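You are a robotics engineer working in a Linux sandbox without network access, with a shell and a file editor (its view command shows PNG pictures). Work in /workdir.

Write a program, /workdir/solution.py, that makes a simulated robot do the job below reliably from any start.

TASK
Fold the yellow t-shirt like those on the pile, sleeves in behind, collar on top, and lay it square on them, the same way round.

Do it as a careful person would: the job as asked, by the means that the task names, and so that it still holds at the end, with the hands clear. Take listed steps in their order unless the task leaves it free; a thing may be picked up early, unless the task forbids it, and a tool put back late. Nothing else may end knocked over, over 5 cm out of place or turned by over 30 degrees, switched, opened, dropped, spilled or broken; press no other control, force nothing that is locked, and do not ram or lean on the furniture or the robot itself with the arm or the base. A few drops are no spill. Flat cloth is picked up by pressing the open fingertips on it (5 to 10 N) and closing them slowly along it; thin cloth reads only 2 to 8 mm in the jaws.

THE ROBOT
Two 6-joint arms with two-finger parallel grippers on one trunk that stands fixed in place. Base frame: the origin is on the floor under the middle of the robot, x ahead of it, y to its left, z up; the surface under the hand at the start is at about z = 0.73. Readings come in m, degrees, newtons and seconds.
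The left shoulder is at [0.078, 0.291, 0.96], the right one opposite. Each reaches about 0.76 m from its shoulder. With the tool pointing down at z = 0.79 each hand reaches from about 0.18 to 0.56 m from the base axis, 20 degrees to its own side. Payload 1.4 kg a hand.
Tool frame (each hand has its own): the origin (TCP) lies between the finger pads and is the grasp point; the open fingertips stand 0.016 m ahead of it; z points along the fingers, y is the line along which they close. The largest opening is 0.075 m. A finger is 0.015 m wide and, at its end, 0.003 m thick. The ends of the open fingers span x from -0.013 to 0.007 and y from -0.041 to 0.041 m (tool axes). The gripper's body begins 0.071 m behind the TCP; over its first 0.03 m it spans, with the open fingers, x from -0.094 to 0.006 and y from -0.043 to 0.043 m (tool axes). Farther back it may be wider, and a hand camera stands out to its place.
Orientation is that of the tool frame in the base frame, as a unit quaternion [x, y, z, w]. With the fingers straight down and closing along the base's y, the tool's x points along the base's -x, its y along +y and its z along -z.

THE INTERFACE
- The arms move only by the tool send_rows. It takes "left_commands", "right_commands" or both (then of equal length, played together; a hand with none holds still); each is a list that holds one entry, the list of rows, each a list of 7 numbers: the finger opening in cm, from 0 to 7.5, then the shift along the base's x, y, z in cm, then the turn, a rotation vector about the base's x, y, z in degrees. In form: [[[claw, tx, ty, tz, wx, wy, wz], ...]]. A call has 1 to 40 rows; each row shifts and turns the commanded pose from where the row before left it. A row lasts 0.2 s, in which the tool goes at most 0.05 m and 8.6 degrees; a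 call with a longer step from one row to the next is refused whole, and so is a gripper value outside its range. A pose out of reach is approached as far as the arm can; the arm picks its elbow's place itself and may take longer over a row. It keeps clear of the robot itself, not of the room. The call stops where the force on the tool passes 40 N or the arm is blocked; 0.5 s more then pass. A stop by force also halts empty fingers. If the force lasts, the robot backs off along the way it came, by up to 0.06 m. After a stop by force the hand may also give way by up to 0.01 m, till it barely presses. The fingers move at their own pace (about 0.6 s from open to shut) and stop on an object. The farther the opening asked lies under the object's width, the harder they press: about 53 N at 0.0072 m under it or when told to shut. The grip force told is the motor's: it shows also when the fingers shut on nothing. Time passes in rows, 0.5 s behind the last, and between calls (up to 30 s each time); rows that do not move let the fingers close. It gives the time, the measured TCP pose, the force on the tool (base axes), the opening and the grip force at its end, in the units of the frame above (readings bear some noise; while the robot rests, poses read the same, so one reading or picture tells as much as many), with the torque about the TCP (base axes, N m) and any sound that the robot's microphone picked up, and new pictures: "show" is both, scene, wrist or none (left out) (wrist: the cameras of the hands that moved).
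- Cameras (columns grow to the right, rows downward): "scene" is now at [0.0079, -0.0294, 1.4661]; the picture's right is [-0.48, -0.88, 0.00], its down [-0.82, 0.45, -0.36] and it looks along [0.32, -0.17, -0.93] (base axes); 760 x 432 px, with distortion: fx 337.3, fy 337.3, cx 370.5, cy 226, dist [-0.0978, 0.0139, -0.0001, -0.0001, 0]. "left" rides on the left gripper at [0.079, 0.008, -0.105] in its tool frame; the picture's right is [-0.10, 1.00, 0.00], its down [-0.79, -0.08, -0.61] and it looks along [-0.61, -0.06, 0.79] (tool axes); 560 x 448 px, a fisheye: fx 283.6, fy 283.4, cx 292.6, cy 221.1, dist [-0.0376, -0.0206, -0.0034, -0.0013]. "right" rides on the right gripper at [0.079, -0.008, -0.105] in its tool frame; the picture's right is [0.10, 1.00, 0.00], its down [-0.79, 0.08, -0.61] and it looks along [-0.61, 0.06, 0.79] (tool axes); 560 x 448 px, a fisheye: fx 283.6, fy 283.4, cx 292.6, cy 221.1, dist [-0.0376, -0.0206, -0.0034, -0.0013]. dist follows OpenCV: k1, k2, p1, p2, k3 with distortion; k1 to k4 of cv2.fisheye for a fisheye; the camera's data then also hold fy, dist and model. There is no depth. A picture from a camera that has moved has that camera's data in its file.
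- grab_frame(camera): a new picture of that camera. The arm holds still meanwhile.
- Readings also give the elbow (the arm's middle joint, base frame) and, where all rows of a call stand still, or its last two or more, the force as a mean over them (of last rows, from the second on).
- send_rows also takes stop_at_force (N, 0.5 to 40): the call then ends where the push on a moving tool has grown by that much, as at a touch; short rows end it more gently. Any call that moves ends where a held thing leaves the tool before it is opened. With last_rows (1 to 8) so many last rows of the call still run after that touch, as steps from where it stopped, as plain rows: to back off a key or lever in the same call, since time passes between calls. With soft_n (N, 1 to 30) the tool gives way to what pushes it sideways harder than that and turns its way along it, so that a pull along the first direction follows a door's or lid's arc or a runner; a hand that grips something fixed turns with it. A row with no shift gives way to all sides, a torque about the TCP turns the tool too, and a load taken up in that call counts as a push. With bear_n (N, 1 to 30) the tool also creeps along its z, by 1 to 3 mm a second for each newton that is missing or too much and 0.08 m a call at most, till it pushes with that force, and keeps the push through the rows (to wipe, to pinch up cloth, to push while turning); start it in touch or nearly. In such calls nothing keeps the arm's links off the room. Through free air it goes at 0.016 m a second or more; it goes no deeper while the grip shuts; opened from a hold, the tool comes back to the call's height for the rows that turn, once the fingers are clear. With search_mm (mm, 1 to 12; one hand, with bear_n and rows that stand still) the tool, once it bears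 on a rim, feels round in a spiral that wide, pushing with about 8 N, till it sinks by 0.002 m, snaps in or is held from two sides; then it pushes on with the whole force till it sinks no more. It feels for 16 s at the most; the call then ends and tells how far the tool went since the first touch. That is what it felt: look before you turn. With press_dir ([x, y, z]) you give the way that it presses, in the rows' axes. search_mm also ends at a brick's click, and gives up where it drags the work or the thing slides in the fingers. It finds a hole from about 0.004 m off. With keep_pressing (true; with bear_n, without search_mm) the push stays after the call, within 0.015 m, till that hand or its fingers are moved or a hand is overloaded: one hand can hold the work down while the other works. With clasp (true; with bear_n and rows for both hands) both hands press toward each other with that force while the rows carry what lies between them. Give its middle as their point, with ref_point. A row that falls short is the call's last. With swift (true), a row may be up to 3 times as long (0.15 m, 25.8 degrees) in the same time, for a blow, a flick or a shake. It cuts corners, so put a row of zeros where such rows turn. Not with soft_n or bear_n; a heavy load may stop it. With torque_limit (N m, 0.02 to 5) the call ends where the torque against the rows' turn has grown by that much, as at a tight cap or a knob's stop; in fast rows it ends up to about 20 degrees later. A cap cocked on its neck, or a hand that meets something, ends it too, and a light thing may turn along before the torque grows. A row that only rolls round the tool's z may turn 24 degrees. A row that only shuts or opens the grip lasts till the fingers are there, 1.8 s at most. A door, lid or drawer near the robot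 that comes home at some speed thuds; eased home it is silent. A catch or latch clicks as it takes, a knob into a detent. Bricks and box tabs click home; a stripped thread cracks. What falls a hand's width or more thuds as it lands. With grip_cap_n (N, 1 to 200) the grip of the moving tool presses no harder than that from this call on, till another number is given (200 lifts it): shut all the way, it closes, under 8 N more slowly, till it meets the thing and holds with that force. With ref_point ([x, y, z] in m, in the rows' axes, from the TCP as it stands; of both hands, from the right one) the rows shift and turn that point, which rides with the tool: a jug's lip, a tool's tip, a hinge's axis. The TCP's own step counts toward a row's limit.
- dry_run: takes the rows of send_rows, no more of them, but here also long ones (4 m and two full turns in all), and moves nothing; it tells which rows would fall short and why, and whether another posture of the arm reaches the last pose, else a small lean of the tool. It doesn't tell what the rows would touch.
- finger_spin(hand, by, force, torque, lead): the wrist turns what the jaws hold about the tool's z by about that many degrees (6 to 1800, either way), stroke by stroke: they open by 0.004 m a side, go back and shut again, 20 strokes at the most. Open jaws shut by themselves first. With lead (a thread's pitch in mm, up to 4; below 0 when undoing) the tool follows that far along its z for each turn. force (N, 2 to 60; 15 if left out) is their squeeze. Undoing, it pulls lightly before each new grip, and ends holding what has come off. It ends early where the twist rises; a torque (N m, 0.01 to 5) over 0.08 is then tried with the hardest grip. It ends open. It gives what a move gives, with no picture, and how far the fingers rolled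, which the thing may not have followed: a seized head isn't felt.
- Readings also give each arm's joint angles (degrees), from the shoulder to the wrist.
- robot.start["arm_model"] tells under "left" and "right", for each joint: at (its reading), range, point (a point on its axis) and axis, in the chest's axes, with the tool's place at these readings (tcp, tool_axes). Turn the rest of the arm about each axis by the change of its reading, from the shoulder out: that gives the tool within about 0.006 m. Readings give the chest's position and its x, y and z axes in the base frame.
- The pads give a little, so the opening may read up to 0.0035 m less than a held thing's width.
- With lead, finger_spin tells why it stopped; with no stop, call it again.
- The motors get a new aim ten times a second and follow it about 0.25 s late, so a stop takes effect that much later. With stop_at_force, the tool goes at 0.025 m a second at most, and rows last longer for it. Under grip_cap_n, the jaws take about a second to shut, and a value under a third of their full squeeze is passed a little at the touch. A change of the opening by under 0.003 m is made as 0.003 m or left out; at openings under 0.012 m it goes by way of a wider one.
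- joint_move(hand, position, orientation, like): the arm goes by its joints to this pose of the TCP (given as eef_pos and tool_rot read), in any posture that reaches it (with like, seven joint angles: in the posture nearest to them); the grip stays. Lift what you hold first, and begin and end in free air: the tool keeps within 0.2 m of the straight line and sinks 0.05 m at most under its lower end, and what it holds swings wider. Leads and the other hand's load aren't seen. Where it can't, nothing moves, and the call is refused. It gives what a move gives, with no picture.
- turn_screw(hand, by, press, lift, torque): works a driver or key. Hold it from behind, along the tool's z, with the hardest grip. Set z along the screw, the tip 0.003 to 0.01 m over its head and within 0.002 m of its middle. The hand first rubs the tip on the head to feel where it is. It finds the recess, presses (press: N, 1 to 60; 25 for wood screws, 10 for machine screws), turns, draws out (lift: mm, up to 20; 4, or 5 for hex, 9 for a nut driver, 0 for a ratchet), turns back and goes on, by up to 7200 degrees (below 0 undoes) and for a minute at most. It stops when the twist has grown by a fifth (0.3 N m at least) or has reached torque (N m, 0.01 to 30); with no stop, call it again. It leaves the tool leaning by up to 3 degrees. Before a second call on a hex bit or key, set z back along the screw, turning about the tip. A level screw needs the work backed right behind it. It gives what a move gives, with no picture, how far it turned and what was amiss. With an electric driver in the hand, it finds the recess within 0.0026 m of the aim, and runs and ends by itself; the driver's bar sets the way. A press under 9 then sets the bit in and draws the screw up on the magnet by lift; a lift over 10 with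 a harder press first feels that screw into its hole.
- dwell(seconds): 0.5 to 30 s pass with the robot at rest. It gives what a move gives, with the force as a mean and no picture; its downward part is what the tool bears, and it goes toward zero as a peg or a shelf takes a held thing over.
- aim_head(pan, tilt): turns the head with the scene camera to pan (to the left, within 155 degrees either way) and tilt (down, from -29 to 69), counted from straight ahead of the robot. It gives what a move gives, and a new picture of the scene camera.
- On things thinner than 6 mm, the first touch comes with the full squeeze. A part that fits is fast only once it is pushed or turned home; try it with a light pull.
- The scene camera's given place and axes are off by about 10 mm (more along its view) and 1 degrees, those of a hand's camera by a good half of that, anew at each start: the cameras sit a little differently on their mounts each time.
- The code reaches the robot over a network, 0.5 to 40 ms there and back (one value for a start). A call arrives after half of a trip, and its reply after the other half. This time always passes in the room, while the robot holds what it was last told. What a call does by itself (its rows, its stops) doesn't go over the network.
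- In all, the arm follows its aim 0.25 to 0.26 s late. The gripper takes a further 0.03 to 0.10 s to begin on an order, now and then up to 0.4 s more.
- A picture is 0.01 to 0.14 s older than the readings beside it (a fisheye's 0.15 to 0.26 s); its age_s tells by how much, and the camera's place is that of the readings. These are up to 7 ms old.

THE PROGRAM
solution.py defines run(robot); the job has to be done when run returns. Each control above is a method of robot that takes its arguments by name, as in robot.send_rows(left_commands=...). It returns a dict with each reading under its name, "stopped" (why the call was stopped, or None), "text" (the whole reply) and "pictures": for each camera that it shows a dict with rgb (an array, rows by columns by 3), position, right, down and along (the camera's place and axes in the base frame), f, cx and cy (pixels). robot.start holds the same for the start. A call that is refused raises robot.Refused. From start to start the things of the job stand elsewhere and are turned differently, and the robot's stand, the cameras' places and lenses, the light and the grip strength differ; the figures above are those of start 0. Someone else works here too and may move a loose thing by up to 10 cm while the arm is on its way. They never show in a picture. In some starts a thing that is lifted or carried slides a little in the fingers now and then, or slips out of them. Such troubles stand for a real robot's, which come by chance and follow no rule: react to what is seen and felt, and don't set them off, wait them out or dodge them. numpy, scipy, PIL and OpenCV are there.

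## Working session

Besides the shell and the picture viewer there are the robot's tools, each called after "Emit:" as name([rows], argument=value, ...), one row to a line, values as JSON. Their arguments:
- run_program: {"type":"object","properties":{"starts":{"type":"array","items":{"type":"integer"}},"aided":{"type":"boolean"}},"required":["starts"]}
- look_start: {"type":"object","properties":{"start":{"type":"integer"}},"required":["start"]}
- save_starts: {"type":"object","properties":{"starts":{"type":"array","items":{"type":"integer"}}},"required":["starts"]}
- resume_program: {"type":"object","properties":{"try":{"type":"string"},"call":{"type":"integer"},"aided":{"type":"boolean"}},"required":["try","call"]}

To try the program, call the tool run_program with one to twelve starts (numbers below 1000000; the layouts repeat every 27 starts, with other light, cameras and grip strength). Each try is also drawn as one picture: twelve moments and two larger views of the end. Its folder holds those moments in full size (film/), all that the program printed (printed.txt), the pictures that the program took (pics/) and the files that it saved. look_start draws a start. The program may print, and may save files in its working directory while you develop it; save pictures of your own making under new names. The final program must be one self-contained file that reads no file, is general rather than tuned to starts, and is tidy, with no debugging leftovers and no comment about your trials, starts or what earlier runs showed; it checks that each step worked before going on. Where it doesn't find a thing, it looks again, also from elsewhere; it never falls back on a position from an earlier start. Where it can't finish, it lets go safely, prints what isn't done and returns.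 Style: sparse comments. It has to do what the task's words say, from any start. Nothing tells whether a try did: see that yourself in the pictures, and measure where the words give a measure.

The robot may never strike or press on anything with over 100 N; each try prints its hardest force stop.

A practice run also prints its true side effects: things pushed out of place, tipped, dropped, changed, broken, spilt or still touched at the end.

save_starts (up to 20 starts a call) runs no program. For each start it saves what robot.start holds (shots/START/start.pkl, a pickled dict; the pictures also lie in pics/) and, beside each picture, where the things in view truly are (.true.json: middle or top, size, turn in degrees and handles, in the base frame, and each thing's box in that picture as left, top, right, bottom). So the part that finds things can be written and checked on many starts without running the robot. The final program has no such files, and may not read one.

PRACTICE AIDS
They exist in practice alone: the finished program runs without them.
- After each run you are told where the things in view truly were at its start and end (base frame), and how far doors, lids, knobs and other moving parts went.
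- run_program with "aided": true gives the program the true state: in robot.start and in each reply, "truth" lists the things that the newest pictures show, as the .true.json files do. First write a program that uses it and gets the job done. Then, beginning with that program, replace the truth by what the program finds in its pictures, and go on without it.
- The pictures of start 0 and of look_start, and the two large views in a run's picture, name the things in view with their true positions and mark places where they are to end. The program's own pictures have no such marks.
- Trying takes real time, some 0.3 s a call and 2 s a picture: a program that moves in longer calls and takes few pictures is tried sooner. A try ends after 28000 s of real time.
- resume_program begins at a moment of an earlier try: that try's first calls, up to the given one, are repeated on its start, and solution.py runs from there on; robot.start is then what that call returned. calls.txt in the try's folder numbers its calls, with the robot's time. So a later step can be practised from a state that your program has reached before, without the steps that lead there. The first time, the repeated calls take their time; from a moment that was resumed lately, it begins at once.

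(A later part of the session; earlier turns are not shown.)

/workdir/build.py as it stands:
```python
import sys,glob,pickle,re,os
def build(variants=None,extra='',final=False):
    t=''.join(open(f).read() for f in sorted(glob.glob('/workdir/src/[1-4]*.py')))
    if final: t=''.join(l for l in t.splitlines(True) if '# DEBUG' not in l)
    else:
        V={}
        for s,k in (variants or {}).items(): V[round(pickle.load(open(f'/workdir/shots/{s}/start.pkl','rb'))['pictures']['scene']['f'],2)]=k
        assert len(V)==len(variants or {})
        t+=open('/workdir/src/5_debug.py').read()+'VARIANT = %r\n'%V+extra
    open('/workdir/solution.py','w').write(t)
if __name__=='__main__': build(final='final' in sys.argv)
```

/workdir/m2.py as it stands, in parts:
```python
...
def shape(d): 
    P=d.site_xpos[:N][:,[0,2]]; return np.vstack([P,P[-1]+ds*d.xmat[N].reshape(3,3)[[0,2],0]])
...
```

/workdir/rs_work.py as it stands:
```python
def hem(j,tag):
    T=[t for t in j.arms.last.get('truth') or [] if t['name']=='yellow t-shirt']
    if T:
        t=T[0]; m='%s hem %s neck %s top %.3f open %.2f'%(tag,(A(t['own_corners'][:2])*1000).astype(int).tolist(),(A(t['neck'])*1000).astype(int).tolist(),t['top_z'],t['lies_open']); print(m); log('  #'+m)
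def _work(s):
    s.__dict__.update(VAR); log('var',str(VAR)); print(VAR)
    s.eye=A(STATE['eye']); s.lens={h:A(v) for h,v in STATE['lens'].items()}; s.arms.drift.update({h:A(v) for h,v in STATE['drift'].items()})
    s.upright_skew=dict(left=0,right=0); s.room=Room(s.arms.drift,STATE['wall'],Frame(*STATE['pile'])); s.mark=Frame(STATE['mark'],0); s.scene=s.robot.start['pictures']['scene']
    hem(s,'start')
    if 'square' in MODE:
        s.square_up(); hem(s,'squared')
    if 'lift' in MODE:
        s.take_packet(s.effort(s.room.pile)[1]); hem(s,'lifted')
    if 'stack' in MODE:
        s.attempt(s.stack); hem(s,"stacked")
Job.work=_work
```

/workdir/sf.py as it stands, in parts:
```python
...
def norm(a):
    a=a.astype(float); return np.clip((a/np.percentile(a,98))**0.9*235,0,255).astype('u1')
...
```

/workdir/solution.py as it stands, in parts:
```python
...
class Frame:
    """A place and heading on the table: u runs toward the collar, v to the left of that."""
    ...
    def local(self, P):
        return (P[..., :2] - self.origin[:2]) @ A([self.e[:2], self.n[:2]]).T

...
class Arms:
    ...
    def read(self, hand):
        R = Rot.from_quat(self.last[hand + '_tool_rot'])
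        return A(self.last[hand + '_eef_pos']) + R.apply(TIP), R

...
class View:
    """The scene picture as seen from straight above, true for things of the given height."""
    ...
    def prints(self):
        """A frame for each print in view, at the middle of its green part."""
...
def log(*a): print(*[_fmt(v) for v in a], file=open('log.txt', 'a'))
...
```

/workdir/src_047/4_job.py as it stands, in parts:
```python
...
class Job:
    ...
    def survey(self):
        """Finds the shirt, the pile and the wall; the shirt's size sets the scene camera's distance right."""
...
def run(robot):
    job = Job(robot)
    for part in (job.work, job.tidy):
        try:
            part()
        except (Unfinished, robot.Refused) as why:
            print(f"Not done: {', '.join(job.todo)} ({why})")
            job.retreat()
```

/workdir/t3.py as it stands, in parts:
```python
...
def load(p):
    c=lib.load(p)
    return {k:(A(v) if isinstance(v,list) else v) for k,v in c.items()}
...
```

View /workdir/v/a.png

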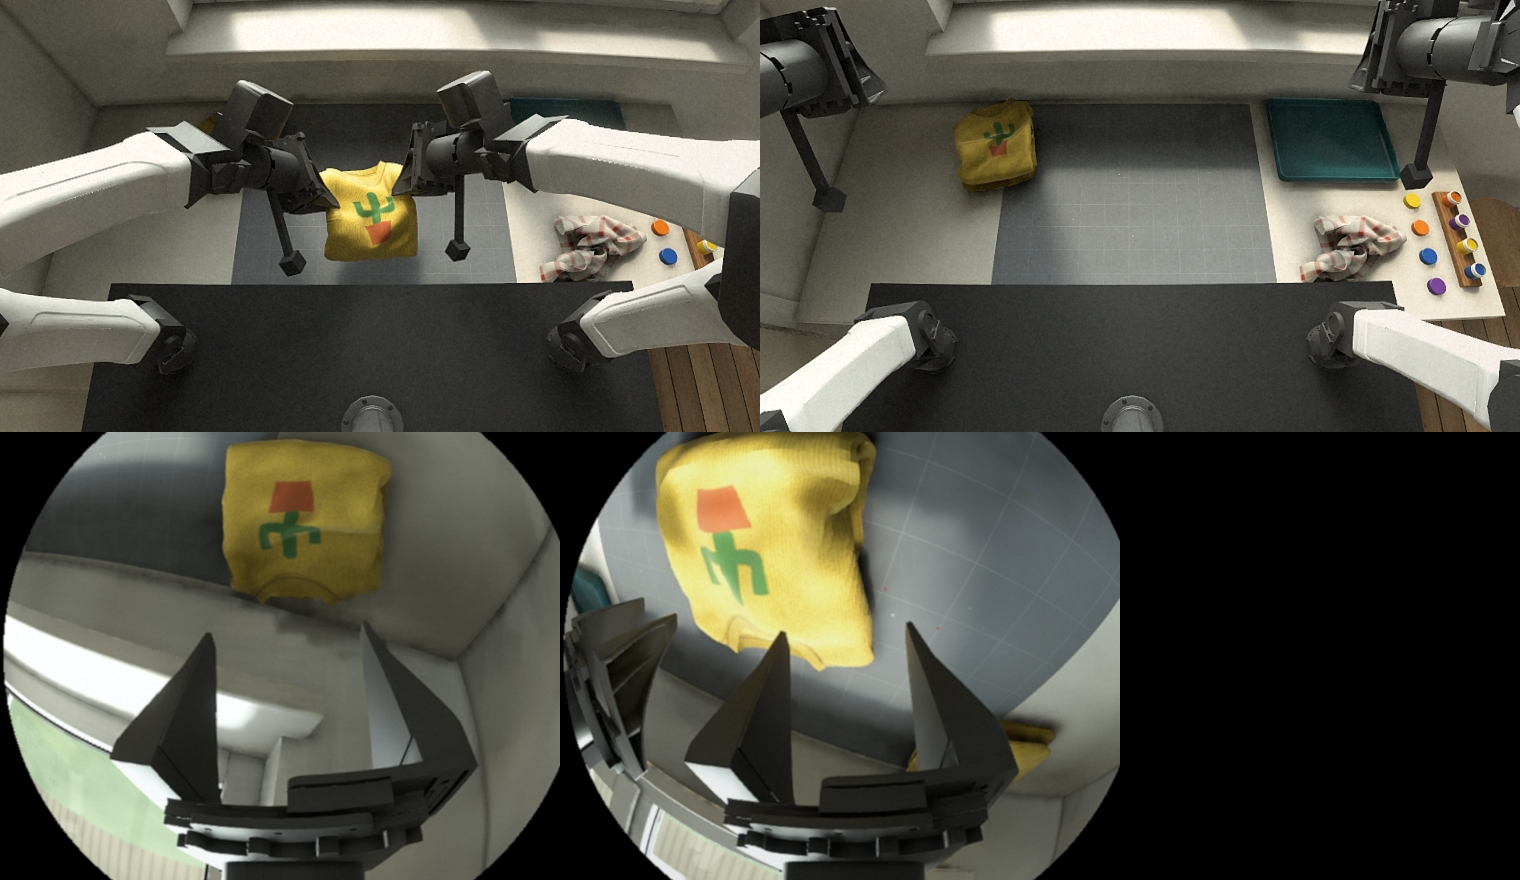

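View /workdir/runs/047_start108/film.png

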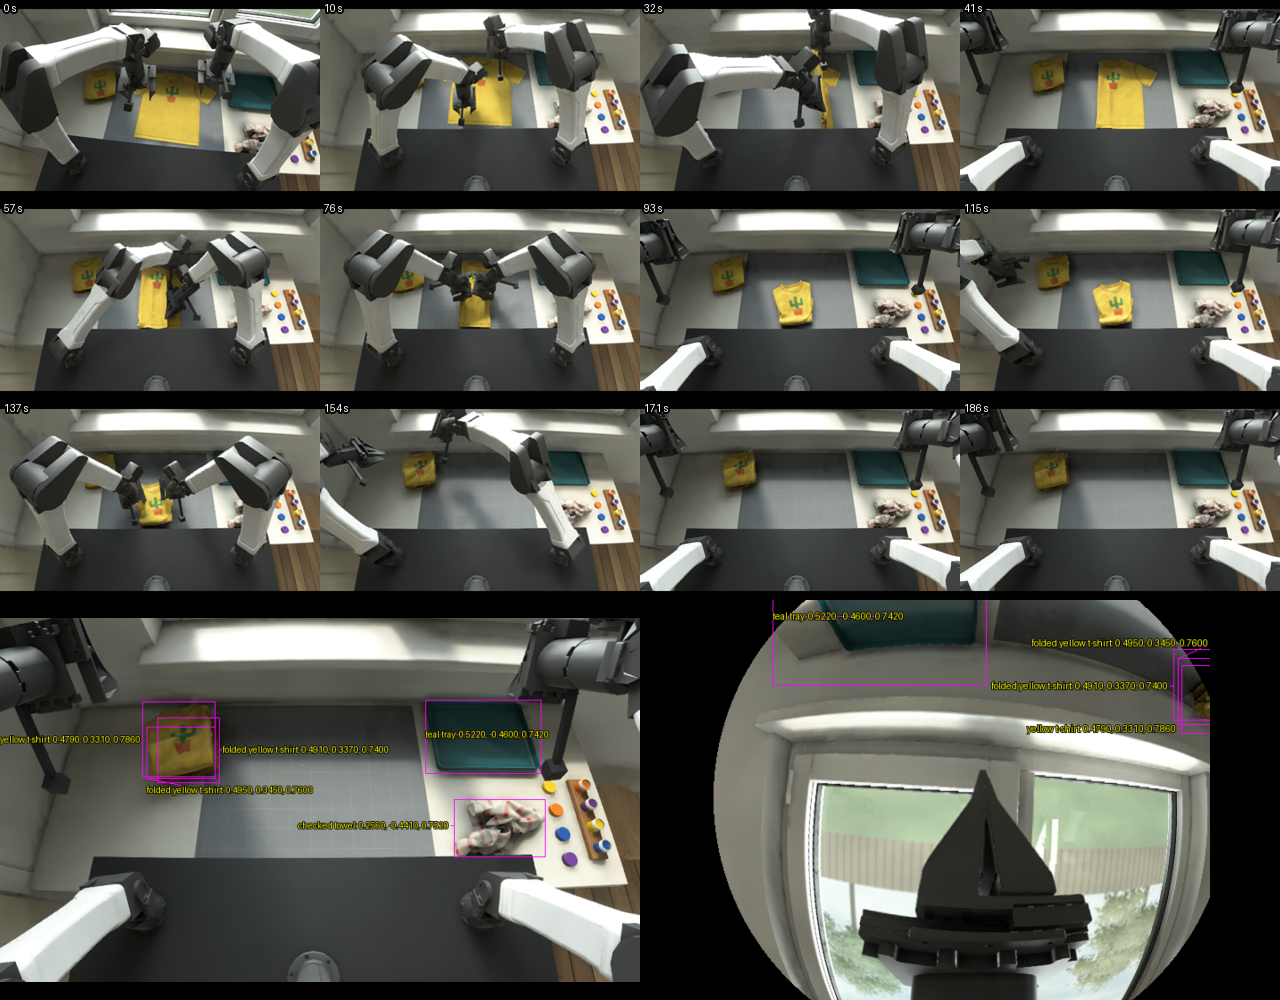

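```bash
cd /workdir && cat ll.py && cat > nk.py <<'E'
import sys,glob,json,re,numpy as np
import solution as So
for run in sys.argv[1:]:
  for d in sorted(glob.glob(f'runs/{run}_start*')):
    L=open(d+'/log.txt').read().split('\n')
    Q=sorted(glob.glob(d+'/p??_lift_scene.json'))+sorted(glob.glob(d+'/p??_take_packet_scene.json'))
    if not Q: continue
    T=json.load(open(Q[-1])).get('truth') or []; t=[t for t in T if t['name']=='yellow t-shirt']
    if not t: continue
    t=t[0]
    i=[k for k,l in enumerate(L) if l.startswith('lift ') or l.startswith('take_packet')][-1]
    m=re.findall(r'\| [lr] ([-\d.]+) ([-\d.]+) ([-\d.]+) \(([-\d]+) ([-\d]+) ([-\d]+)\)',L[i]); m=np.array(m,float)
    F=So.Frame(m[:,:3].mean(0),m[:,3].mean()); z=m[:,2].mean()
    s=[l for l in L if l.startswith('stack ')]
    ms=np.array(re.findall(r'\| [lr] ([-\d.]+) ([-\d.]+) ([-\d.]+) \(([-\d]+) ([-\d]+) ([-\d]+)\)',s[0]),float)
    pk=[l for l in L if '#packet' in l][-1].split()[-1]
    k=[k for k,l in enumerate(L) if l.startswith('look_peek')]
    nk=re.search(r'neck \[([-\d.]+)',L[k[0]+1]); 
    C=np.array(t['corners']); 
    print(d[5:],'len',pk,'neck u %4.0f z %4.0f'%(F.local(np.array(t['neck']))[0]*1000,(t['neck'][2]-z)*1000),'corn u',(F.local(C)[:,0]*1000).round().astype(int),'z',((C[:,2]-z)*1000).round().astype(int) if C.shape[1]>2 else '','tilt',m[:,4],'->',ms[:,4],'lean',ms[:,5],'final',nk and nk.group(1))
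E
python3 nk.py 044 046 047
```

```text
import sys,glob,json,re,numpy as np,solution as S
# lower layer at the gather, in the packet's frame
for run in sys.argv[1].split(','):
  for d in sorted(glob.glob(f'runs/{run}_start*')):
    L=open(d+'/log.txt').read(); m=re.findall(r'#packet (\S+) (\S+) (\S+) (\S+)',L)
    if not m: continue
    o,h,sides,ln=m[0]; F=S.Frame(eval(o),float(h)); sides=np.array(eval(sides))
    P=sorted(glob.glob(d+'/p*look_fold_half_scene.json'))
    T=json.load(open(P[-1])).get('truth') or []; t=[t for t in T if t['name']=='yellow t-shirt']
    if not t: continue
    t=t[0]; c=np.array(t['corners']); 
    # truth frame offset: compare corner mean
    own=F.local(np.array(t['own_corners']))*1000; cc=F.local(c)*1000; nk=F.local(np.array(t['neck']))*1000
    near=cc[np.argsort(cc[:,0])][:2]; near=near[np.argsort(-near[:,1])]
    Q=sorted(glob.glob(d+'/p*_lift_scene.json')); z=''
    if Q:
        t2=[t for t in json.load(open(Q[-1])).get('truth') or [] if t['name']=='yellow t-shirt']
        if t2: z=' liftz %4d %4d'%tuple(1000*np.array(t2[0]['own_corners'])[:2,2]-900)
    g=re.findall(r'gather .*g ([\d.]+)/([1-9]\d*) .*g ([\d.]+)/([1-9]\d*)',L); g=g[-1] if g else ''
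    lf=re.findall(r'lift .*g ([\d.]+)/(\d+) .*g ([\d.]+)/(\d+)',L)[-1]
    print(d[5:].ljust(13),'hemL %4d %4d hemR %4d %4d'%tuple(own[:2].ravel()),'near %4d %4d %4d %4d'%tuple(near.ravel()),'nk %3d %3d'%tuple(nk),'edge %3d %4d'%tuple(sides[2]*1000),'len',ln,z,' '.join(g),'>',lf[0],lf[2])
044_start108 len 0.217 neck u   82 z  -35 corn u [-84  74  69 -62] z [-53 -22   1 -38] tilt [ 7. 27.] -> [11. 40.] lean [-69.  47.] final 0.087
044_start111 len 0.216 neck u   92 z  -19 corn u [-70 104  99 -84] z [-32 -18  -3 -50] tilt [11. 13.] -> [12. 15.] lean [-34.  41.] final 0.096
044_start112 len 0.206 neck u   83 z  -29 corn u [-82  75  68 -40] z [-23   8 -11 -44] tilt [11. 11.] -> [12. 12.] lean [-34.  35.] final 0.088
044_start114 len 0.202 neck u   86 z  -29 corn u [-67  63  70 -81] z [-46  -6 -10 -42] tilt [12. 13.] -> [13. 14.] lean [-34.  49.] final 0.095
044_start116 len 0.211 neck u   83 z  -27 corn u [-84  59  66 -85] z [-54 -11 -15 -39] tilt [11. 26.] -> [12. 27.] lean [-34.  52.] final 0.09
044_start117 len 0.211 neck u   87 z  -23 corn u [-73  67  73 -89] z [-54 -13  -7 -18] tilt [18. 24.] -> [20. 25.] lean [-28.  43.] final 0.091
044_start120 len 0.208 neck u   86 z  -23 corn u [-72  68  67 -92] z [-42  -5   3 -15] tilt [11. 11.] -> [12. 12.] lean [-27.  49.] final 0.097
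044_start121 len 0.209 neck u   86 z  -30 corn u [-88  79  65 -84] z [-36  -2   0 -24] tilt [11.  9.] -> [11.  9.] lean [-30.  53.] final 0.094
044_start123 len 0.200 neck u   85 z  -14 corn u [-73  57  82 -79] z [-49  -1  13 -40] tilt [10. 13.] -> [11. 14.] lean [-34.  47.] final 0.089
044_start125 len 0.198 neck u   79 z  -30 corn u [-77  91  71 -82] z [-51 -16  18 -22] tilt [11. 13.] -> [12. 14.] lean [-33.  47.] final 0.092
044_start127 len 0.220 neck u   88 z  -30 corn u [-77  87  69 -94] z [-33 -29  11 -45] tilt [18. 21.] -> [20. 24.] lean [-34.  55.] final 0.094
044_start133 len 0.207 neck u   87 z  -18 corn u [-93  72  59 -78] z [-34   2  -1 -18] tilt [11.  5.] -> [11.  4.] lean [-34.  62.] final 0.098
046_start108 len 0.217 neck u   87 z  -20 corn u [-97  96  62 -88] z [-33  -7   7 -17] tilt [10. 23.] -> [14. 38.] lean [-56.  47.] final 0.084
046_start112 len 0.201 neck u   82 z  -19 corn u [-77  71  92 -88] z [-33  15   1 -28] tilt [11. 11.] -> [12. 12.] lean [-34.  35.] final 0.087
046_start113 len 0.214 neck u   85 z   -7 corn u [-73  93  63 -97] z [-22   2   6 -10] tilt [11. 11.] -> [11. 12.] lean [-34.  35.] final 0.095
046_start119 len 0.204 neck u   88 z  -25 corn u [-69  83  77 -93] z [-44 -10   4  -9] tilt [11. 22.] -> [12. 23.] lean [-34.  48.] final 0.091
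046_start124 len 0.208 neck u   82 z  -35 corn u [-82  57  73 -81] z [-42 -14   8 -32] tilt [11. 11.] -> [12. 12.] lean [-33.  35.] final 0.091
046_start125 len 0.199 neck u   88 z  -21 corn u [-83 100  65 -86] z [-38  -7  -5 -18] tilt [11. 13.] -> [12. 14.] lean [-33.  47.] final 0.099
046_start126 len 0.201 neck u   71 z  -23 corn u [ -77   91   55 -108] z [-39   3   8  -2] tilt [11. 20.] -> [12. 21.] lean [-33.  50.] final 0.092
046_start128 len 0.207 neck u   85 z  -14 corn u [-82  75  68 -90] z [-46  11  14  -5] tilt [11. 14.] -> [12. 14.] lean [-34.  40.] final 0.092
046_start129 len 0.205 neck u   84 z  -37 corn u [-82  68  71 -72] z [-28  -8  -3 -37] tilt [11. 18.] -> [13. 17.] lean [-34.  38.] final 0.088
046_start130 len 0.213 neck u   87 z  -28 corn u [-89  69  95 -71] z [-37  -1 -25 -30] tilt [11. 27.] -> [12. 36.] lean [-34.  65.] final 0.091
046_start131 len 0.202 neck u   86 z  -13 corn u [-91  75  67 -88] z [-28   1   2   4] tilt [11. 14.] -> [12. 15.] lean [-34.  44.] final 0.09
047_start108 len 0.225 neck u   85 z  -43 corn u [-90  65  62 -67] z [-53 -38  -3 -29] tilt [ 7. 27.] -> [11. 41.] lean [-68.  47.] final 0.062
047_start118 len 0.209 neck u   89 z  -18 corn u [-91 104  58 -97] z [-40 -14   7 -18] tilt [11. 13.] -> [11. 14.] lean [-34.  53.] final 0.097
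047_start217 len 0.208 neck u   89 z  -28 corn u [-89  77  71 -79] z [-33 -11  -4 -31] tilt [16. 16.] -> [17. 17.] lean [-20.  62.] final 0.096
047_start218 len 0.207 neck u   82 z  -29 corn u [-87  84  83 -77] z [-53 -19  10 -44] tilt [11. 23.] -> [12. 25.] lean [-34.  59.] final 0.089
047_start222 len 0.206 neck u   88 z  -24 corn u [-84  66  82 -81] z [-51   5  -3 -39] tilt [11. 14.] -> [11. 15.] lean [-34.  49.] final 0.097
047_start224 len 0.202 neck u   86 z  -15 corn u [-84  64  67 -85] z [-39   0  -3 -25] tilt [11. 24.] -> [12. 25.] lean [-34.  52.] final 0.089
047_start225 len 0.198 neck u   88 z  -18 corn u [-85  61  71 -88] z [-25 -12  -1 -25] tilt [17. 22.] -> [19. 22.] lean [-30.  45.] final 0.084
047_start228 len 0.213 neck u   90 z  -28 corn u [-85  67  69 -81] z [-41 -16   2 -15] tilt [11. 11.] -> [11. 12.] lean [-28.  49.] final 0.098
047_start231 len 0.209 neck u   83 z  -22 corn u [-90  90  83 -88] z [-34 -11   0 -19] tilt [11. 18.] -> [11. 20.] lean [-35.  58.] final 0.089
047_start233 len 0.208 neck u   72 z  -28 corn u [ 83  76 -82 -83] z [-10  11 -44 -69] tilt [12. 13.] -> [12. 14.] lean [-27.  55.] final 0.086
047_start240 len 0.205 neck u   81 z  -29 corn u [-91  64  91 -80] z [-54  14 -24 -36] tilt [27. 27.] -> [29. 30.] lean [-30.  63.] final 0.09
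047_start242 len 0.209 neck u   91 z  -25 corn u [-83  83  89 -81] z [-46  -4   2 -33] tilt [3. 8.] -> [4. 8.] lean [-34.  44.] final 0.103
```

```bash
cd /workdir && sed -n '/#top/,$p' runs/047_start240/log.txt | cut -c1-250; grep -n -B6 -A8 'limit' runs/047_start225/log.txt | cut -c1-230; cat rs.py; grep -h '#top' runs/04[467]_*/log.txt | tr '\n' ' '; cat runs/047_start108/calls.txt | tail -18 | cut -c1-150
```

```text
  #top [-0.018,0.011] -8.297
push_pile        r2098 t178.5 | l 0.554 0.143 0.798 (-94 -10 11) e[2,-1,8] Fz 1 g 57.9/0
push_pile        r2101 t180.2 | l 0.555 0.156 0.741 (-94 -11 12) e[-17,-169,-139] Fz 2 g 49.2/0
    ! stopped in row 6 (left hand): the force on the tool passed its limit at 40 N (the readings are from after the stop); the commanded pose is now the measured one
push_pile        r2102 t181.7 | l 0.551 0.151 0.782 (-94 -12 9) e[-1,6,-8] Fz -1 g 57.3/0
push_pile        r2159 t188.2 | l 0.576 0.328 0.882 (-81 -7 9) e[3,2,2] Fz -2 g 63.6/0
look_push_pile   r2164 t191.1 | l 0.363 0.331 1.079 (0 49 0) e[2,-1,-1] Fz 0 g 63.6/0 | r 0.370 -0.303 1.081 (0 49 0) e[2,1,-3] Fz -0 g 0.0/41
  #truth corners [[-0.097,-0.071],[0.071,-0.09],[0.083,0.081],[-0.089,0.087]] own [[0.071,0.03],[0.061,-0.061],[0.038,-0.0],[0.039,-0.018]] neck [0.091,0.005] top 0.812 pile [([0.55, 0.441], 8.0), ([0.545, 0.442], 5.0)]
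  #returned [-0.004,-0.025] 6.806
inspect          r2167 t193.3 | l 0.530 0.431 0.950 (12 19 0) e[1,-1,1] Fz -1 g 72.6/0
look_inspect     r2171 t195.3 | l 0.363 0.337 1.081 (0 50 0) e[2,5,1] Fz 0 g 72.6/0 | r 0.370 -0.303 1.081 (0 49 0) e[2,1,-3] Fz 0 g 0.0/41
  #truth corners [[-0.097,-0.071],[0.071,-0.09],[0.083,0.081],[-0.089,0.087]] own [[0.071,0.03],[0.061,-0.061],[0.038,-0.0],[0.039,-0.018]] neck [0.091,0.005] top 0.812 pile [([0.55, 0.441], 8.0), ([0.545, 0.442], 5.0)]
74-gather           r1463 t116.6 | l 0.376 0.021 0.791 (-2 18 -11) e[2,1,3] Fz 0 g 65.0/0 | r 0.369 -0.133 0.788 (-1 22 11) e[2,1,4] Fz 2 g 65.2/0
75-   locate l change [2,-3] d [-12,6,-1] rot [2,1,-1] k 0.90 n 309
76-   locate r change [1,4] d [-12,-5,3] rot [0,-4,-4] k 0.89 n 240
77-gather           r1485 t119.2 | l 0.371 0.012 0.741 (-2 18 -11) e[0,0,1] Fz 4 g 65.0/0 | r 0.364 -0.130 0.737 (-2 22 9) e[-2,-1,0] Fz 2 g 65.2/0
78-gather           r1510 t120.2 | l 0.371 0.012 0.741 (-2 18 -11) e[0,-1,0] Fz 3 g 65.0/0 | r 0.362 -0.131 0.734 (-2 21 9) e[-4,-2,-3] Fz 1 g 65.2/0
79-gather           r1567 t122.2 | l 0.371 -0.003 0.740 (-1 18 -12) e[1,13,2] Fz 2 g 33.4/0 | r 0.363 -0.120 0.732 (-2 21 9) e[-3,-19,1] Fz 2 g 33.2/0
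80:    ! stopped in row 8 (right hand): the force on the tool passed its limit at 40 N (the readings are from after the stop); the commanded pose is now the measured one
81-gather           r1606 t124.0 | l 0.364 0.015 0.778 (-1 16 -10) e[-7,2,-8] Fz -3 g 64.6/0 | r 0.359 -0.131 0.773 (-2 21 9) e[-6,-2,-6] Fz -2 g 64.6/0
82-gather           r1633 t125.9 | l 0.371 0.013 0.740 (-1 18 -7) e[0,0,1] Fz 2 g 64.6/0 | r 0.365 -0.130 0.733 (-1 22 6) e[0,-1,1] Fz 3 g 64.6/0
83-gather           r1664 t126.8 | l 0.371 0.013 0.739 (-1 18 -7) e[0,0,-1] Fz 3 g 64.6/0 | r 0.365 -0.130 0.733 (-1 22 6) e[0,-1,0] Fz 2 g 64.6/0
84-gather           r1731 t129.4 | l 0.371 -0.013 0.740 (-2 18 -12) e[1,2,2] Fz 7 g 24.3/0 | r 0.367 -0.105 0.732 (-2 22 11) e[1,-4,0] Fz 5 g 24.3/1
85-gather           r1787 t131.1 | l 0.372 -0.020 0.741 (-2 18 -15) e[2,-2,5] Fz 6 g 7.8/19 | r 0.369 -0.099 0.733 (-1 23 14) e[3,-1,3] Fz 6 g 8.1/12
86-lift             r1883 t133.5 | l 0.339 -0.010 0.893 (-1 17 -33) e[-1,4,-9] Fz -3 g 7.5/17 | r 0.333 -0.103 0.888 (-1 22 32) e[-4,-3,-8] Fz -2 g 7.6/9
87-  #truth corners [[0.25,-0.128],[0.395,-0.144],[0.409,0.029],[0.249,0.022]] own [[0.406,-0.004],[0.392,-0.107],[0.399,-0.051],[0.374,-0.07]] neck [0.424,-0.053] top 0.921 pile [([0.535, 0.221], 5.0), ([0.529, 0.226], 3.0)]
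88-  #pile print 0.313 -10.510
"""rs.py RUN s 'dict(...)' mode : builds a program that resumes after the half fold"""
import sys,glob,json,re,pickle,os,numpy as np,lib
from build import build
def state(run,s):
    d=f'runs/{run}_start{s}'; L=open(d+'/log.txt').read(); f=f'/workdir/state_{run}_{s}.json'
    if os.path.exists(f): return json.load(open(f))
    build(); import importlib, solution as S; importlib.reload(S)
    def cam(p):
        c=lib.load(p[:-5]); return {k:np.array(v) if isinstance(v,list) and k!='truth' else v for k,v in c.items()}
    class R: start=pickle.load(open(f'shots/{s}/start.pkl','rb'))
    j=S.Job(R); j.scene=cam(sorted(glob.glob(d+'/p*look_work_scene.json'))[0]); j.survey()
    W={h:json.load(open(sorted(glob.glob(d+f'/p*_gather_{h}.json'))[0])) for h in ('left','right')}
    t=float(re.findall(r'look_fold_half +r\d+ t([\d.]+)',L)[-1]); C=[l.split() for l in open(d+'/calls.txt')]
    call=int(min(C,key=lambda c:abs(float(c[1])-t))[0])
    T=[q for q in json.load(open(sorted(glob.glob(d+'/p*look_fold_half_scene.json'))[-1]))['truth'] if q['name']=='yellow t-shirt'][0]
    out=dict(call=call,eye=j.eye.tolist(),wall=float(j.room.wall),pile=[j.room.pile.origin[:2].tolist(),float(j.room.pile.heading)],mark=T['centre'][:2],
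             lens={h:W[h]['lens'] for h in W},drift={h:W[h]['drift'] for h in W})
    json.dump(out,open(f,'w')); return out
if __name__=='__main__':
    run,s=sys.argv[1:3]; st=state(run,s); var=eval(sys.argv[3]) if len(sys.argv)>3 else {}; mode=sys.argv[4] if len(sys.argv)>4 else 'lift'
    build(extra='STATE=%r\nVAR=%r\nMODE=%r\n'%(st,var,mode)+open('rs_work.py').read())
    print(f'{run}_start{s} call',st['call'])
  #top [-0.013,-0.011] 3.786   #top [-0.014,-0.009] 13.252   #top [-0.015,-0.004] 8.882   #top [-0.016,0.008] 0.133   #top [-0.017,0.002] -6.955   #top [-0.018,0.001] 8.334   #top [-0.016,0.002] -11.072   #top [-0.016,-0.006] -1.099   #top [-0.022,0.01] 4.777   #top [-0.017,0.004] -6.379   #top [-0.011,-0.008] 11.754   #top [-0.012,0.002] -9.463   #top [-0.024,-0.017] -2.770   #top [-0.027,-0.005] 1.071   #top [-0.018,-0.017] -1.513   #top [-0.013,0.007] 8.709   #top [-0.015,-0.005] -6.433   #top [-0.016,0.009] -10.341   #top [-0.009,-0.015] 0.681   #top [-0.022,0.002] -4.601   #top [-0.021,-0.009] 7.790   #top [-0.014,0.002] -11.803   #top [-0.018,0.0] 7.268   #top [-0.012,-0.023] -15.923   #top [-0.013,0.001] 0.909   #top [-0.013,-0.004] -2.370   #top [-0.018,-0.002] -10.281   #top [-0.013,0.006] -13.676   #top [-0.019,0.003] -3.137   #top [-0.024,-0.002] -0.137   #top [-0.014,0.01] 1.538   #top [-0.016,-0.007] -3.962   #top [-0.025,0.015] -11.060   #top [-0.018,0.011] -8.297   #top [-0.007,0.001] -7.702 42 130.1 s send_rows
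43 133.9 s send_rows
44 136.4 s send_rows
45 137.4 s send_rows
46 140.0 s send_rows
47 141.6 s send_rows
48 144.1 s send_rows
49 150.9 s send_rows
50 153.6 s send_rows
51 156.9 s send_rows
52 166.4 s send_rows
53 167.3 s send_rows
54 170.8 s send_rows
55 174.7 s send_rows
56 179.2 s send_rows
57 181.8 s send_rows
58 184.2 s send_rows
59 186.4 s send_rows
```

```bash
cd /workdir && cat > pl.py <<'E'
import sys,glob,json,re,numpy as np,lib
import solution as So
def cam(p):
    c=lib.load(p[:-5]); c={k:np.array(v) if isinstance(v,list) and k!='truth' else v for k,v in c.items()}; c['position']=c['position']+c['eye']; return c
def meas(c,h,near):
    V=So.View(c,h); m=min(V.prints(),key=lambda f:np.linalg.norm(f.origin[:2]-near)); uv=m.local(So.GRID); w=np.linalg.norm(uv,axis=2)<0.085
    g=uv[V.green&w]; r=uv[V.red&w]
    return np.array([len(g)*0.04,np.percentile(g[:,0],99)*1000,np.percentile(g[:,0],1)*1000,g[:,0].std()*1000,r[:,0].mean()*1000,np.percentile(r[:,0],2)*1000])
for run in sys.argv[1:]:
  for d in sorted(glob.glob(f'runs/{run}_start*')):
    Q=sorted(glob.glob(d+'/p??_look_stack_scene.json'))
    if not Q: continue
    c=cam(Q[-1]); t=[t for t in c['truth'] if t['name']=='yellow t-shirt']
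    near=np.array(t[0]['centre'][:2]) if t else np.array([0.45,0.35])
    a=meas(c,0.072,near)
    Q=sorted(glob.glob(d+'/p??_look_*_scene.json')); Q=[q for q in Q if 'fold_half' in q or 'push_pile' in q or 'bring' in q]
    k=[q for q in Q if q<sorted(glob.glob(d+'/p??_look_stack_scene.json'))[-1]][-1]
    b=meas(cam(k),0.039,near)
    print(d[5:],a.round(1),b.round(1),'len ratio %.2f std ratio %.2f'%((a[1]-a[4])/(b[1]-b[4]),a[3]/b[3]))
E
python3 pl.py 044 046 047; cat rs_work.py
```

```text
044_start108 [  8.8  21.8 -16.5   9.5 -40.3 -55.7] [ 14.5  29.4 -23.9  12.7 -51.7 -82. ] len ratio 0.77 std ratio 0.75
044_start111 [ 10.7  23.2 -18.2  10.7 -41.9 -57.8] [ 14.8  30.  -24.4  12.8 -48.5 -77.2] len ratio 0.83 std ratio 0.84
044_start112 [  8.8  23.1 -20.6  10.5 -40.7 -54. ] [ 15.2  29.8 -24.5  12.9 -48.8 -77.3] len ratio 0.81 std ratio 0.81
044_start114 [ 13.2  26.5 -24.3  12.  -44.1 -57.7] [ 11.9  28.4 -21.8  11.7 -45.5 -60.3] len ratio 0.96 std ratio 1.03
044_start116 [ 10.8  28.2 -25.4  13.4 -43.3 -56.6] [ 14.2  30.4 -24.9  13.  -48.1 -64. ] len ratio 0.91 std ratio 1.03
044_start117 [ 11.1  23.1 -22.2  10.9 -44.  -59.4] [ 13.7  30.4 -24.2  13.1 -52.8 -83.3] len ratio 0.81 std ratio 0.83
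044_start120 [ 16.2  29.  -25.8  13.6 -44.  -58.6] [ 13.8  29.4 -23.8  12.4 -45.7 -60.5] len ratio 0.97 std ratio 1.09
044_start121 [  9.7  26.5 -17.7  12.2 -47.5 -62.6] [  9.1  27.  -19.8  10.6 -44.1 -59.8] len ratio 1.04 std ratio 1.16
044_start123 [ 12.4  26.  -23.3  12.2 -43.2 -58.6] [ 13.3  29.1 -23.7  12.1 -46.2 -61.4] len ratio 0.92 std ratio 1.01
044_start125 [ 15.7  30.  -26.7  14.2 -45.2 -60. ] [ 13.5  29.8 -23.6  12.5 -46.2 -61.2] len ratio 0.99 std ratio 1.14
044_start127 [ 13.   26.7 -25.7  12.8 -43.6 -54.6] [ 13.7  29.5 -23.9  12.6 -48.1 -79.4] len ratio 0.91 std ratio 1.01
044_start133 [ 13.7  29.5 -24.2  13.  -42.7 -56.3] [ 13.6  29.3 -23.3  12.2 -45.6 -60.1] len ratio 0.96 std ratio 1.06
046_start108 [ 11.   22.9 -19.9  10.4 -40.4 -55. ] [ 14.3  30.  -24.1  12.7 -51.1 -81.7] len ratio 0.78 std ratio 0.82
046_start112 [ 15.3  27.5 -25.3  12.7 -43.5 -55.6] [ 15.2  29.4 -24.5  12.7 -48.9 -77.3] len ratio 0.91 std ratio 1.00
046_start113 [ 13.9  28.1 -24.5  12.4 -43.8 -57.8] [ 14.1  30.  -23.8  12.5 -46.4 -62.1] len ratio 0.94 std ratio 0.99
046_start119 [ 11.7  26.1 -23.   11.9 -44.4 -59.2] [ 14.3  30.  -24.   12.8 -50.1 -80.3] len ratio 0.88 std ratio 0.93
046_start124 [ 14.2  27.2 -24.8  12.5 -42.6 -56.8] [ 14.3  29.7 -23.6  12.4 -46.9 -61.9] len ratio 0.91 std ratio 1.01
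046_start125 [ 15.9  28.8 -25.2  13.6 -43.5 -58.1] [ 13.7  29.5 -23.7  12.4 -46.4 -61.7] len ratio 0.95 std ratio 1.10
046_start126 [ 11.5  25.7 -22.4  11.6 -43.7 -60.1] [ 15.2  30.9 -25.1  13.  -49.5 -77.8] len ratio 0.86 std ratio 0.89
046_start128 [ 13.6  26.9 -24.2  12.3 -43.4 -57.3] [ 15.1  29.7 -24.2  12.8 -49.4 -78.1] len ratio 0.89 std ratio 0.96
046_start129 [ 12.6  28.8 -25.4  13.2 -44.5 -57.9] [ 14.2  29.5 -24.1  12.9 -50.  -80.5] len ratio 0.92 std ratio 1.02
046_start130 [  9.   22.8 -23.4  12.  -44.7 -59.7] [ 14.   29.9 -24.2  12.8 -50.7 -82. ] len ratio 0.84 std ratio 0.94
046_start131 [  9.7  24.8 -19.6  11.8 -46.4 -60.5] [ 13.5  29.2 -23.4  12.5 -45.9 -60.2] len ratio 0.95 std ratio 0.95
047_start108 [ 10.9  22.7 -21.9  11.  -40.  -53.3] [ 14.   30.  -24.3  12.8 -52.3 -82.1] len ratio 0.76 std ratio 0.86
047_start118 [ 12.8  27.  -22.   11.9 -45.6 -58.2] [ 13.   29.2 -22.7  12.  -45.4 -60.7] len ratio 0.97 std ratio 1.00
047_start217 [ 15.   28.8 -22.3  12.8 -43.1 -58. ] [ 12.3  27.9 -22.5  11.6 -46.1 -61. ] len ratio 0.97 std ratio 1.10
047_start218 [ 15.1  27.7 -25.7  13.4 -45.4 -58.4] [ 14.   29.9 -24.   12.6 -46.2 -60.5] len ratio 0.96 std ratio 1.07
047_start222 [ 13.9  26.2 -22.1  11.8 -42.1 -57. ] [ 13.   29.3 -23.1  12.3 -46.3 -61.7] len ratio 0.90 std ratio 0.96
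047_start224 [ 14.   28.4 -24.2  12.6 -43.2 -57.5] [ 13.6  29.6 -23.4  12.4 -49.1 -78.9] len ratio 0.91 std ratio 1.01
047_start225 [ 13.6  28.7 -27.2  13.5 -45.6 -59. ] [ 14.   29.1 -23.7  12.5 -50.9 -82.4] len ratio 0.93 std ratio 1.08
047_start228 [ 14.7  28.  -24.6  12.4 -43.3 -58.1] [ 13.5  29.5 -23.2  12.1 -45.6 -60.6] len ratio 0.95 std ratio 1.03
047_start231 [ 12.1  27.  -23.2  12.2 -45.  -58.7] [ 13.9  30.  -23.2  12.3 -48.3 -78.6] len ratio 0.92 std ratio 0.98
047_start233 [ 14.4  29.2 -24.2  13.  -43.6 -57.6] [ 13.1  28.6 -22.3  12.  -45.8 -61. ] len ratio 0.98 std ratio 1.09
047_start240 [ 14.   28.  -24.8  13.2 -45.2 -61. ] [ 15.2  29.7 -24.3  12.8 -51.  -82.3] len ratio 0.91 std ratio 1.03
047_start242 [ 10.7  25.9 -23.1  12.7 -43.9 -59. ] [ 13.6  29.8 -23.8  12.4 -45.9 -60.6] len ratio 0.92 std ratio 1.02
def hem(j,tag):
    T=[t for t in j.arms.last.get('truth') or [] if t['name']=='yellow t-shirt']
    if T:
        t=T[0]; m='%s hem %s neck %s top %.3f open %.2f'%(tag,(A(t['own_corners'][:2])*1000).astype(int).tolist(),(A(t['neck'])*1000).astype(int).tolist(),t['top_z'],t['lies_open']); print(m); log('  #'+m)
def _work(s):
    s.__dict__.update(VAR); log('var',str(VAR)); print(VAR)
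    s.eye=A(STATE['eye']); s.lens={h:A(v) for h,v in STATE['lens'].items()}; s.arms.drift.update({h:A(v) for h,v in STATE['drift'].items()})
    s.upright_skew=dict(left=0,right=0); s.room=Room(s.arms.drift,STATE['wall'],Frame(*STATE['pile'])); s.mark=Frame(STATE['mark'],0); s.scene=s.robot.start['pictures']['scene']
    hem(s,'start')
    if 'square' in MODE:
        s.square_up(); hem(s,'squared')
    if 'lift' in MODE:
        s.take_packet(s.effort(s.room.pile)[1]); hem(s,'lifted')
    if 'stack' in MODE:
        s.attempt(s.stack); hem(s,"stacked")
Job.work=_work
```

```bash
cd /workdir && python3 - <<'E'
import rs,json,glob,re,numpy as np
for run in ('044','046','047'):
  for d in sorted(glob.glob(f'runs/{run}_start*')):
    s=d.split('start')[1]
    L=open(d+'/log.txt').read()
    Q=sorted(glob.glob(d+'/p??_look_stack_scene.json'))
    if not Q: continue
    T=json.load(open(Q[-1]))['truth']; p=[t for t in T if t['name'].startswith('folded')]; t=[t for t in T if t['name']=='yellow t-shirt']
    T0=json.load(open(sorted(glob.glob(d+'/p??_look_work_scene.json'))[0]))['truth']; tray=[q for q in T0 if 'tray' in q['name']]
    if not p: continue
    p.sort(key=lambda q:-q['centre'][2]); p=p[0]; a=np.radians(p['yaw']+90)
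    far=p['centre'][0]+0.1*np.cos(a)+0.09*abs(np.sin(a))
    import solution as So, lib
    f=sorted(glob.glob(d+'/p??_look_work_scene.json'))[0]; c=lib.load(f[:-5]); c={k:np.array(v) if isinstance(v,list) and k!='truth' else v for k,v in c.items()}
    import pickle
    class R: start=pickle.load(open('shots/0/start.pkl','rb'))
    j=So.Job(R); j.scene=c; j.survey()
    nk=re.findall(r'neck \[([-\d.]+)',L)[-1]
    print(run,s,'wall est %.3f'%j.room.wall,'tray+0.11 %.3f'%(tray[0]['centre'][0]+0.11) if tray else '','pile far corner %.3f'%far,'head %d'%(p['yaw']+90),'neck',nk)
E
```

```text
044 108 wall est 0.629 tray+0.11 0.632 pile far corner 0.624 head 15 neck 0.094
044 111 wall est 0.631 tray+0.11 0.632 pile far corner 0.483 head 5 neck 0.097
044 112 wall est 0.657  pile far corner 0.463 head 8 neck 0.091
044 114 wall est 0.657 tray+0.11 0.632 pile far corner 0.521 head -15 neck 0.097
044 116 wall est 0.643 tray+0.11 0.632 pile far corner 0.521 head 15 neck 0.092
044 117 wall est 0.697  pile far corner 0.644 head 6 neck 0.091
044 120 wall est 0.653 tray+0.11 0.632 pile far corner 0.498 head -24 neck 0.098
044 121 wall est 0.685 tray+0.11 0.682 pile far corner 0.509 head -35 neck 0.095
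044 123 wall est 0.741  pile far corner 0.473 head -11 neck 0.093
044 125 wall est 0.757 tray+0.11 0.732 pile far corner 0.572 head -21 neck 0.099
044 127 wall est 0.643 tray+0.11 0.632 pile far corner 0.571 head 1 neck 0.095
044 133 wall est 0.643 tray+0.11 0.632 pile far corner 0.439 head -14 neck 0.1
046 108 wall est 0.629 tray+0.11 0.632 pile far corner 0.621 head 14 neck 0.091
046 112 wall est 0.657  pile far corner 0.463 head 8 neck 0.089
046 113 wall est 0.701  pile far corner 0.474 head -13 neck 0.094
046 119 wall est 0.697  pile far corner 0.542 head 15 neck 0.093
046 124 wall est 0.663  pile far corner 0.433 head 8 neck 0.092
046 125 wall est 0.757 tray+0.11 0.732 pile far corner 0.572 head -20 neck 0.103
046 126 wall est 0.693 tray+0.11 0.682 pile far corner 0.472 head 9 neck 0.094
046 128 wall est 0.663 tray+0.11 0.632 pile far corner 0.431 head 11 neck 0.093
046 129 wall est 0.657  pile far corner 0.506 head 27 neck 0.089
046 130 wall est 0.739  pile far corner 0.652 head 24 neck 0.091
046 131 wall est 0.643 tray+0.11 0.632 pile far corner 0.499 head -2 neck 0.09
047 108 wall est 0.629 tray+0.11 0.632 pile far corner 0.624 head 15 neck 0.063
047 118 wall est 0.677 tray+0.11 0.632 pile far corner 0.508 head -17 neck 0.099
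047 217 wall est 0.765  pile far corner 0.629 head -28 neck 0.097
047 218 wall est 0.699 tray+0.11 0.682 pile far corner 0.455 head 0 neck 0.091
047 222 wall est 0.619 tray+0.11 0.632 pile far corner 0.513 head -11 neck 0.1
047 224 wall est 0.633 tray+0.11 0.632 pile far corner 0.517 head 13 neck 0.09
047 225 wall est 0.671  pile far corner 0.642 head 5 neck 0.084
047 228 wall est 0.641 tray+0.11 0.632 pile far corner 0.493 head -23 neck 0.101
047 231 wall est 0.733  pile far corner 0.475 head -7 neck 0.093
047 233 wall est 0.739 tray+0.11 0.732 pile far corner 0.582 head -24 neck 0.089
047 240 wall est 0.697 tray+0.11 0.682 pile far corner 0.663 head -4 neck 0.091
047 242 wall est 0.639 tray+0.11 0.632 pile far corner 0.379 head 3 neck 0.104
```

```bash
cd /workdir && python3 - <<'E'
t=open('src/4_job.py').read()
a="except (Unfinished, robot.Refused) as why:"
assert t.count(a)==1
open('src/4_job.py','w').write(t.replace(a,"except (Unfinished, robot.Refused, ValueError) as why:"))
E
python3 build.py final && grep -n "DEBUG\|note(\|peek\|inspect\|truth\|open(\|print(" solution.py; wc solution.py; python3 -c "import solution"; ls runs/028_start*/ | head -30; ls runs/047_start242/pics | head -50; grep -n '#' solution.py | cut -c1-170; cat fake.py | head -60
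```

```text
1017:    def top_print(self):
1024:        pile, top = self.room.pile, self.top_print()
1040:            before = self.top_print()
1042:            after = self.top_print()
1098:            print(f"Not done: {', '.join(job.todo)} ({why})")
 1099  6805 54840 solution.py
runs/028_start15/:
calls.txt
film
film.png
log.txt
p01_look_survey_scene.json
p01_look_survey_scene.png
p02_calibrate_left.json
p02_calibrate_left.png
p02_calibrate_right.json
p02_calibrate_right.png
pics
printed.txt
solution.py

runs/028_start16/:
calls.txt
film
film.png
log.txt
p01_look_survey_scene.json
p01_look_survey_scene.png
p02_calibrate_left.json
p02_calibrate_left.png
p02_calibrate_right.json
p02_calibrate_right.png
pics
printed.txt
solution.py

000_left.json
000_left.png
000_right.json
000_right.png
000_scene.json
000_scene.png
001_scene.json
001_scene.png
002_scene.json
002_scene.png
003_left.json
003_left.png
003_right.json
003_right.png
004_left.json
004_left.png
004_right.json
004_right.png
010_left.json
010_left.png
010_right.json
010_right.png
020_scene.json
020_scene.png
021_left.json
021_left.png
021_right.json
021_right.png
026_left.json
026_left.png
026_right.json
026_right.png
036_scene.json
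036_scene.png
037_left.json
037_left.png
037_right.json
037_right.png
046_scene.json
046_scene.png
047_left.json
047_left.png
050_scene.json
050_scene.png
051_left.json
051_left.png
051_right.json
051_right.png
054_left.json
054_left.png
83:# ---------------------------------------------------------------- the arms' shape and reach
301:# ---------------------------------------------------------------- seeing
529:# ---------------------------------------------------------------- the job
531:LOOKOUTS = [(0, 69, 0.33), (14, 69, 0.42), (-10, 64, 0.42)]  # head pan, head tilt, hands' distance from the middle
532:UPRIGHT, CARRYING, PUSHING = (1.5, 1, 30), (4, 3, 0.5), (6, 3, 2)  # how firmly yaw, tilt and lean are kept
534:CREASES = ((0.0705, 0.079), (0.0745, 0.0835))  # first and second side: from the middle, at the shoulder and at the hem
535:HALF_FOLD = 0.182  # from the hem
536:CARRY_GRIP = 0.11  # from the half fold
537:LAYING = ((-0.037, 0.11), (-0.017, 0.068), (0.005, 0.042), (0.003, 0.022))  # along and above the pile
541:STRETCHED = A([-0.008, -0.005, 0])  # the right arm falls short when it reaches across
553:    # ---- looking
659:    # ---- gripping
698:    # ---- the sides
749:        # The hand at the hem grips first and leans away, to make room for the other arm.
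780:    # ---- the lower half
816:    # ---- the pile
918:            # The last stretch is shut in one go, from rest, so that the fingers squeeze fully.
968:        # Hands that lean unevenly set the cloth down a little aside.
1047:    # ---- the whole
import pickle, json, sys, glob, os, time, numpy as np
from scipy.spatial.transform import Rotation as Rot
import solution as S, lib
def cam(n,pat):
    c=lib.load(sorted(glob.glob(f'/workdir/runs/022_start{n}/p*{pat}.png'))[0][:-4])
    for k in ('position','right','down','along'): c[k]=np.array(c[k])
    return c
class Fake:
    fake=1
    class Refused(Exception): pass
    def __init__(s,n):
        s.n=n; s.start=pickle.load(open(f'/workdir/shots/{n}/start.pkl','rb')); s.st=dict(s.start); s.st['text']=''; s.st['stopped']=None; s.k=0
    def aim_head(s,**k): return s.st
    def grab_frame(s,**k): return s.st
    def send_rows(s,**k):
        st=dict(s.st)
        for h in ('left','right'):
            if h+'_commands' in k:
                p=np.array(st[h+'_eef_pos']);R=Rot.from_quat(st[h+'_tool_rot']); rows=k[h+'_commands'][0]
                assert len(rows)<=40
                for r in rows:
                    assert np.linalg.norm(r[1:4])<=5 and np.linalg.norm(r[4:])<=8.6 and 0<=r[0]<=7.5,r
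                    p=p+np.array(r[1:4])/100;R=Rot.from_rotvec(r[4:],degrees=True)*R
                st[h+'_eef_pos']=p.round(5).tolist();st[h+'_tool_rot']=R.as_quat().tolist(); st[h+'_finger_gap']=max(0.006,r[0]/100)
        if k.get('show')=='scene':
            st['pictures']={'scene':cam(s.n,['start_scene','op1_park_scene','op2_park_scene','op3_park_scene'][min(s.k,3)])}; s.k+=1
        st['time']+=0.5+0.2*len(rows); s.st=st; return st
if __name__=='__main__':
    os.chdir('/tmp'); S.Job.correct=lambda *a,**k:None; S.lens_shift=lambda *a:np.zeros(3); S.Job.picture=lambda *a:()
    for n in sys.argv[1:]:
        if os.path.exists('log.txt'): os.remove('log.txt')
        t=time.time(); S.run(Fake(int(n))); L=open('log.txt').read().split('\n')
        print(n,'cpu %.1f'%(time.time()-t),L[-2][:40],*[l[:190] for l in L if '#' in l or 'posture' in l][:24],sep='\n')
```

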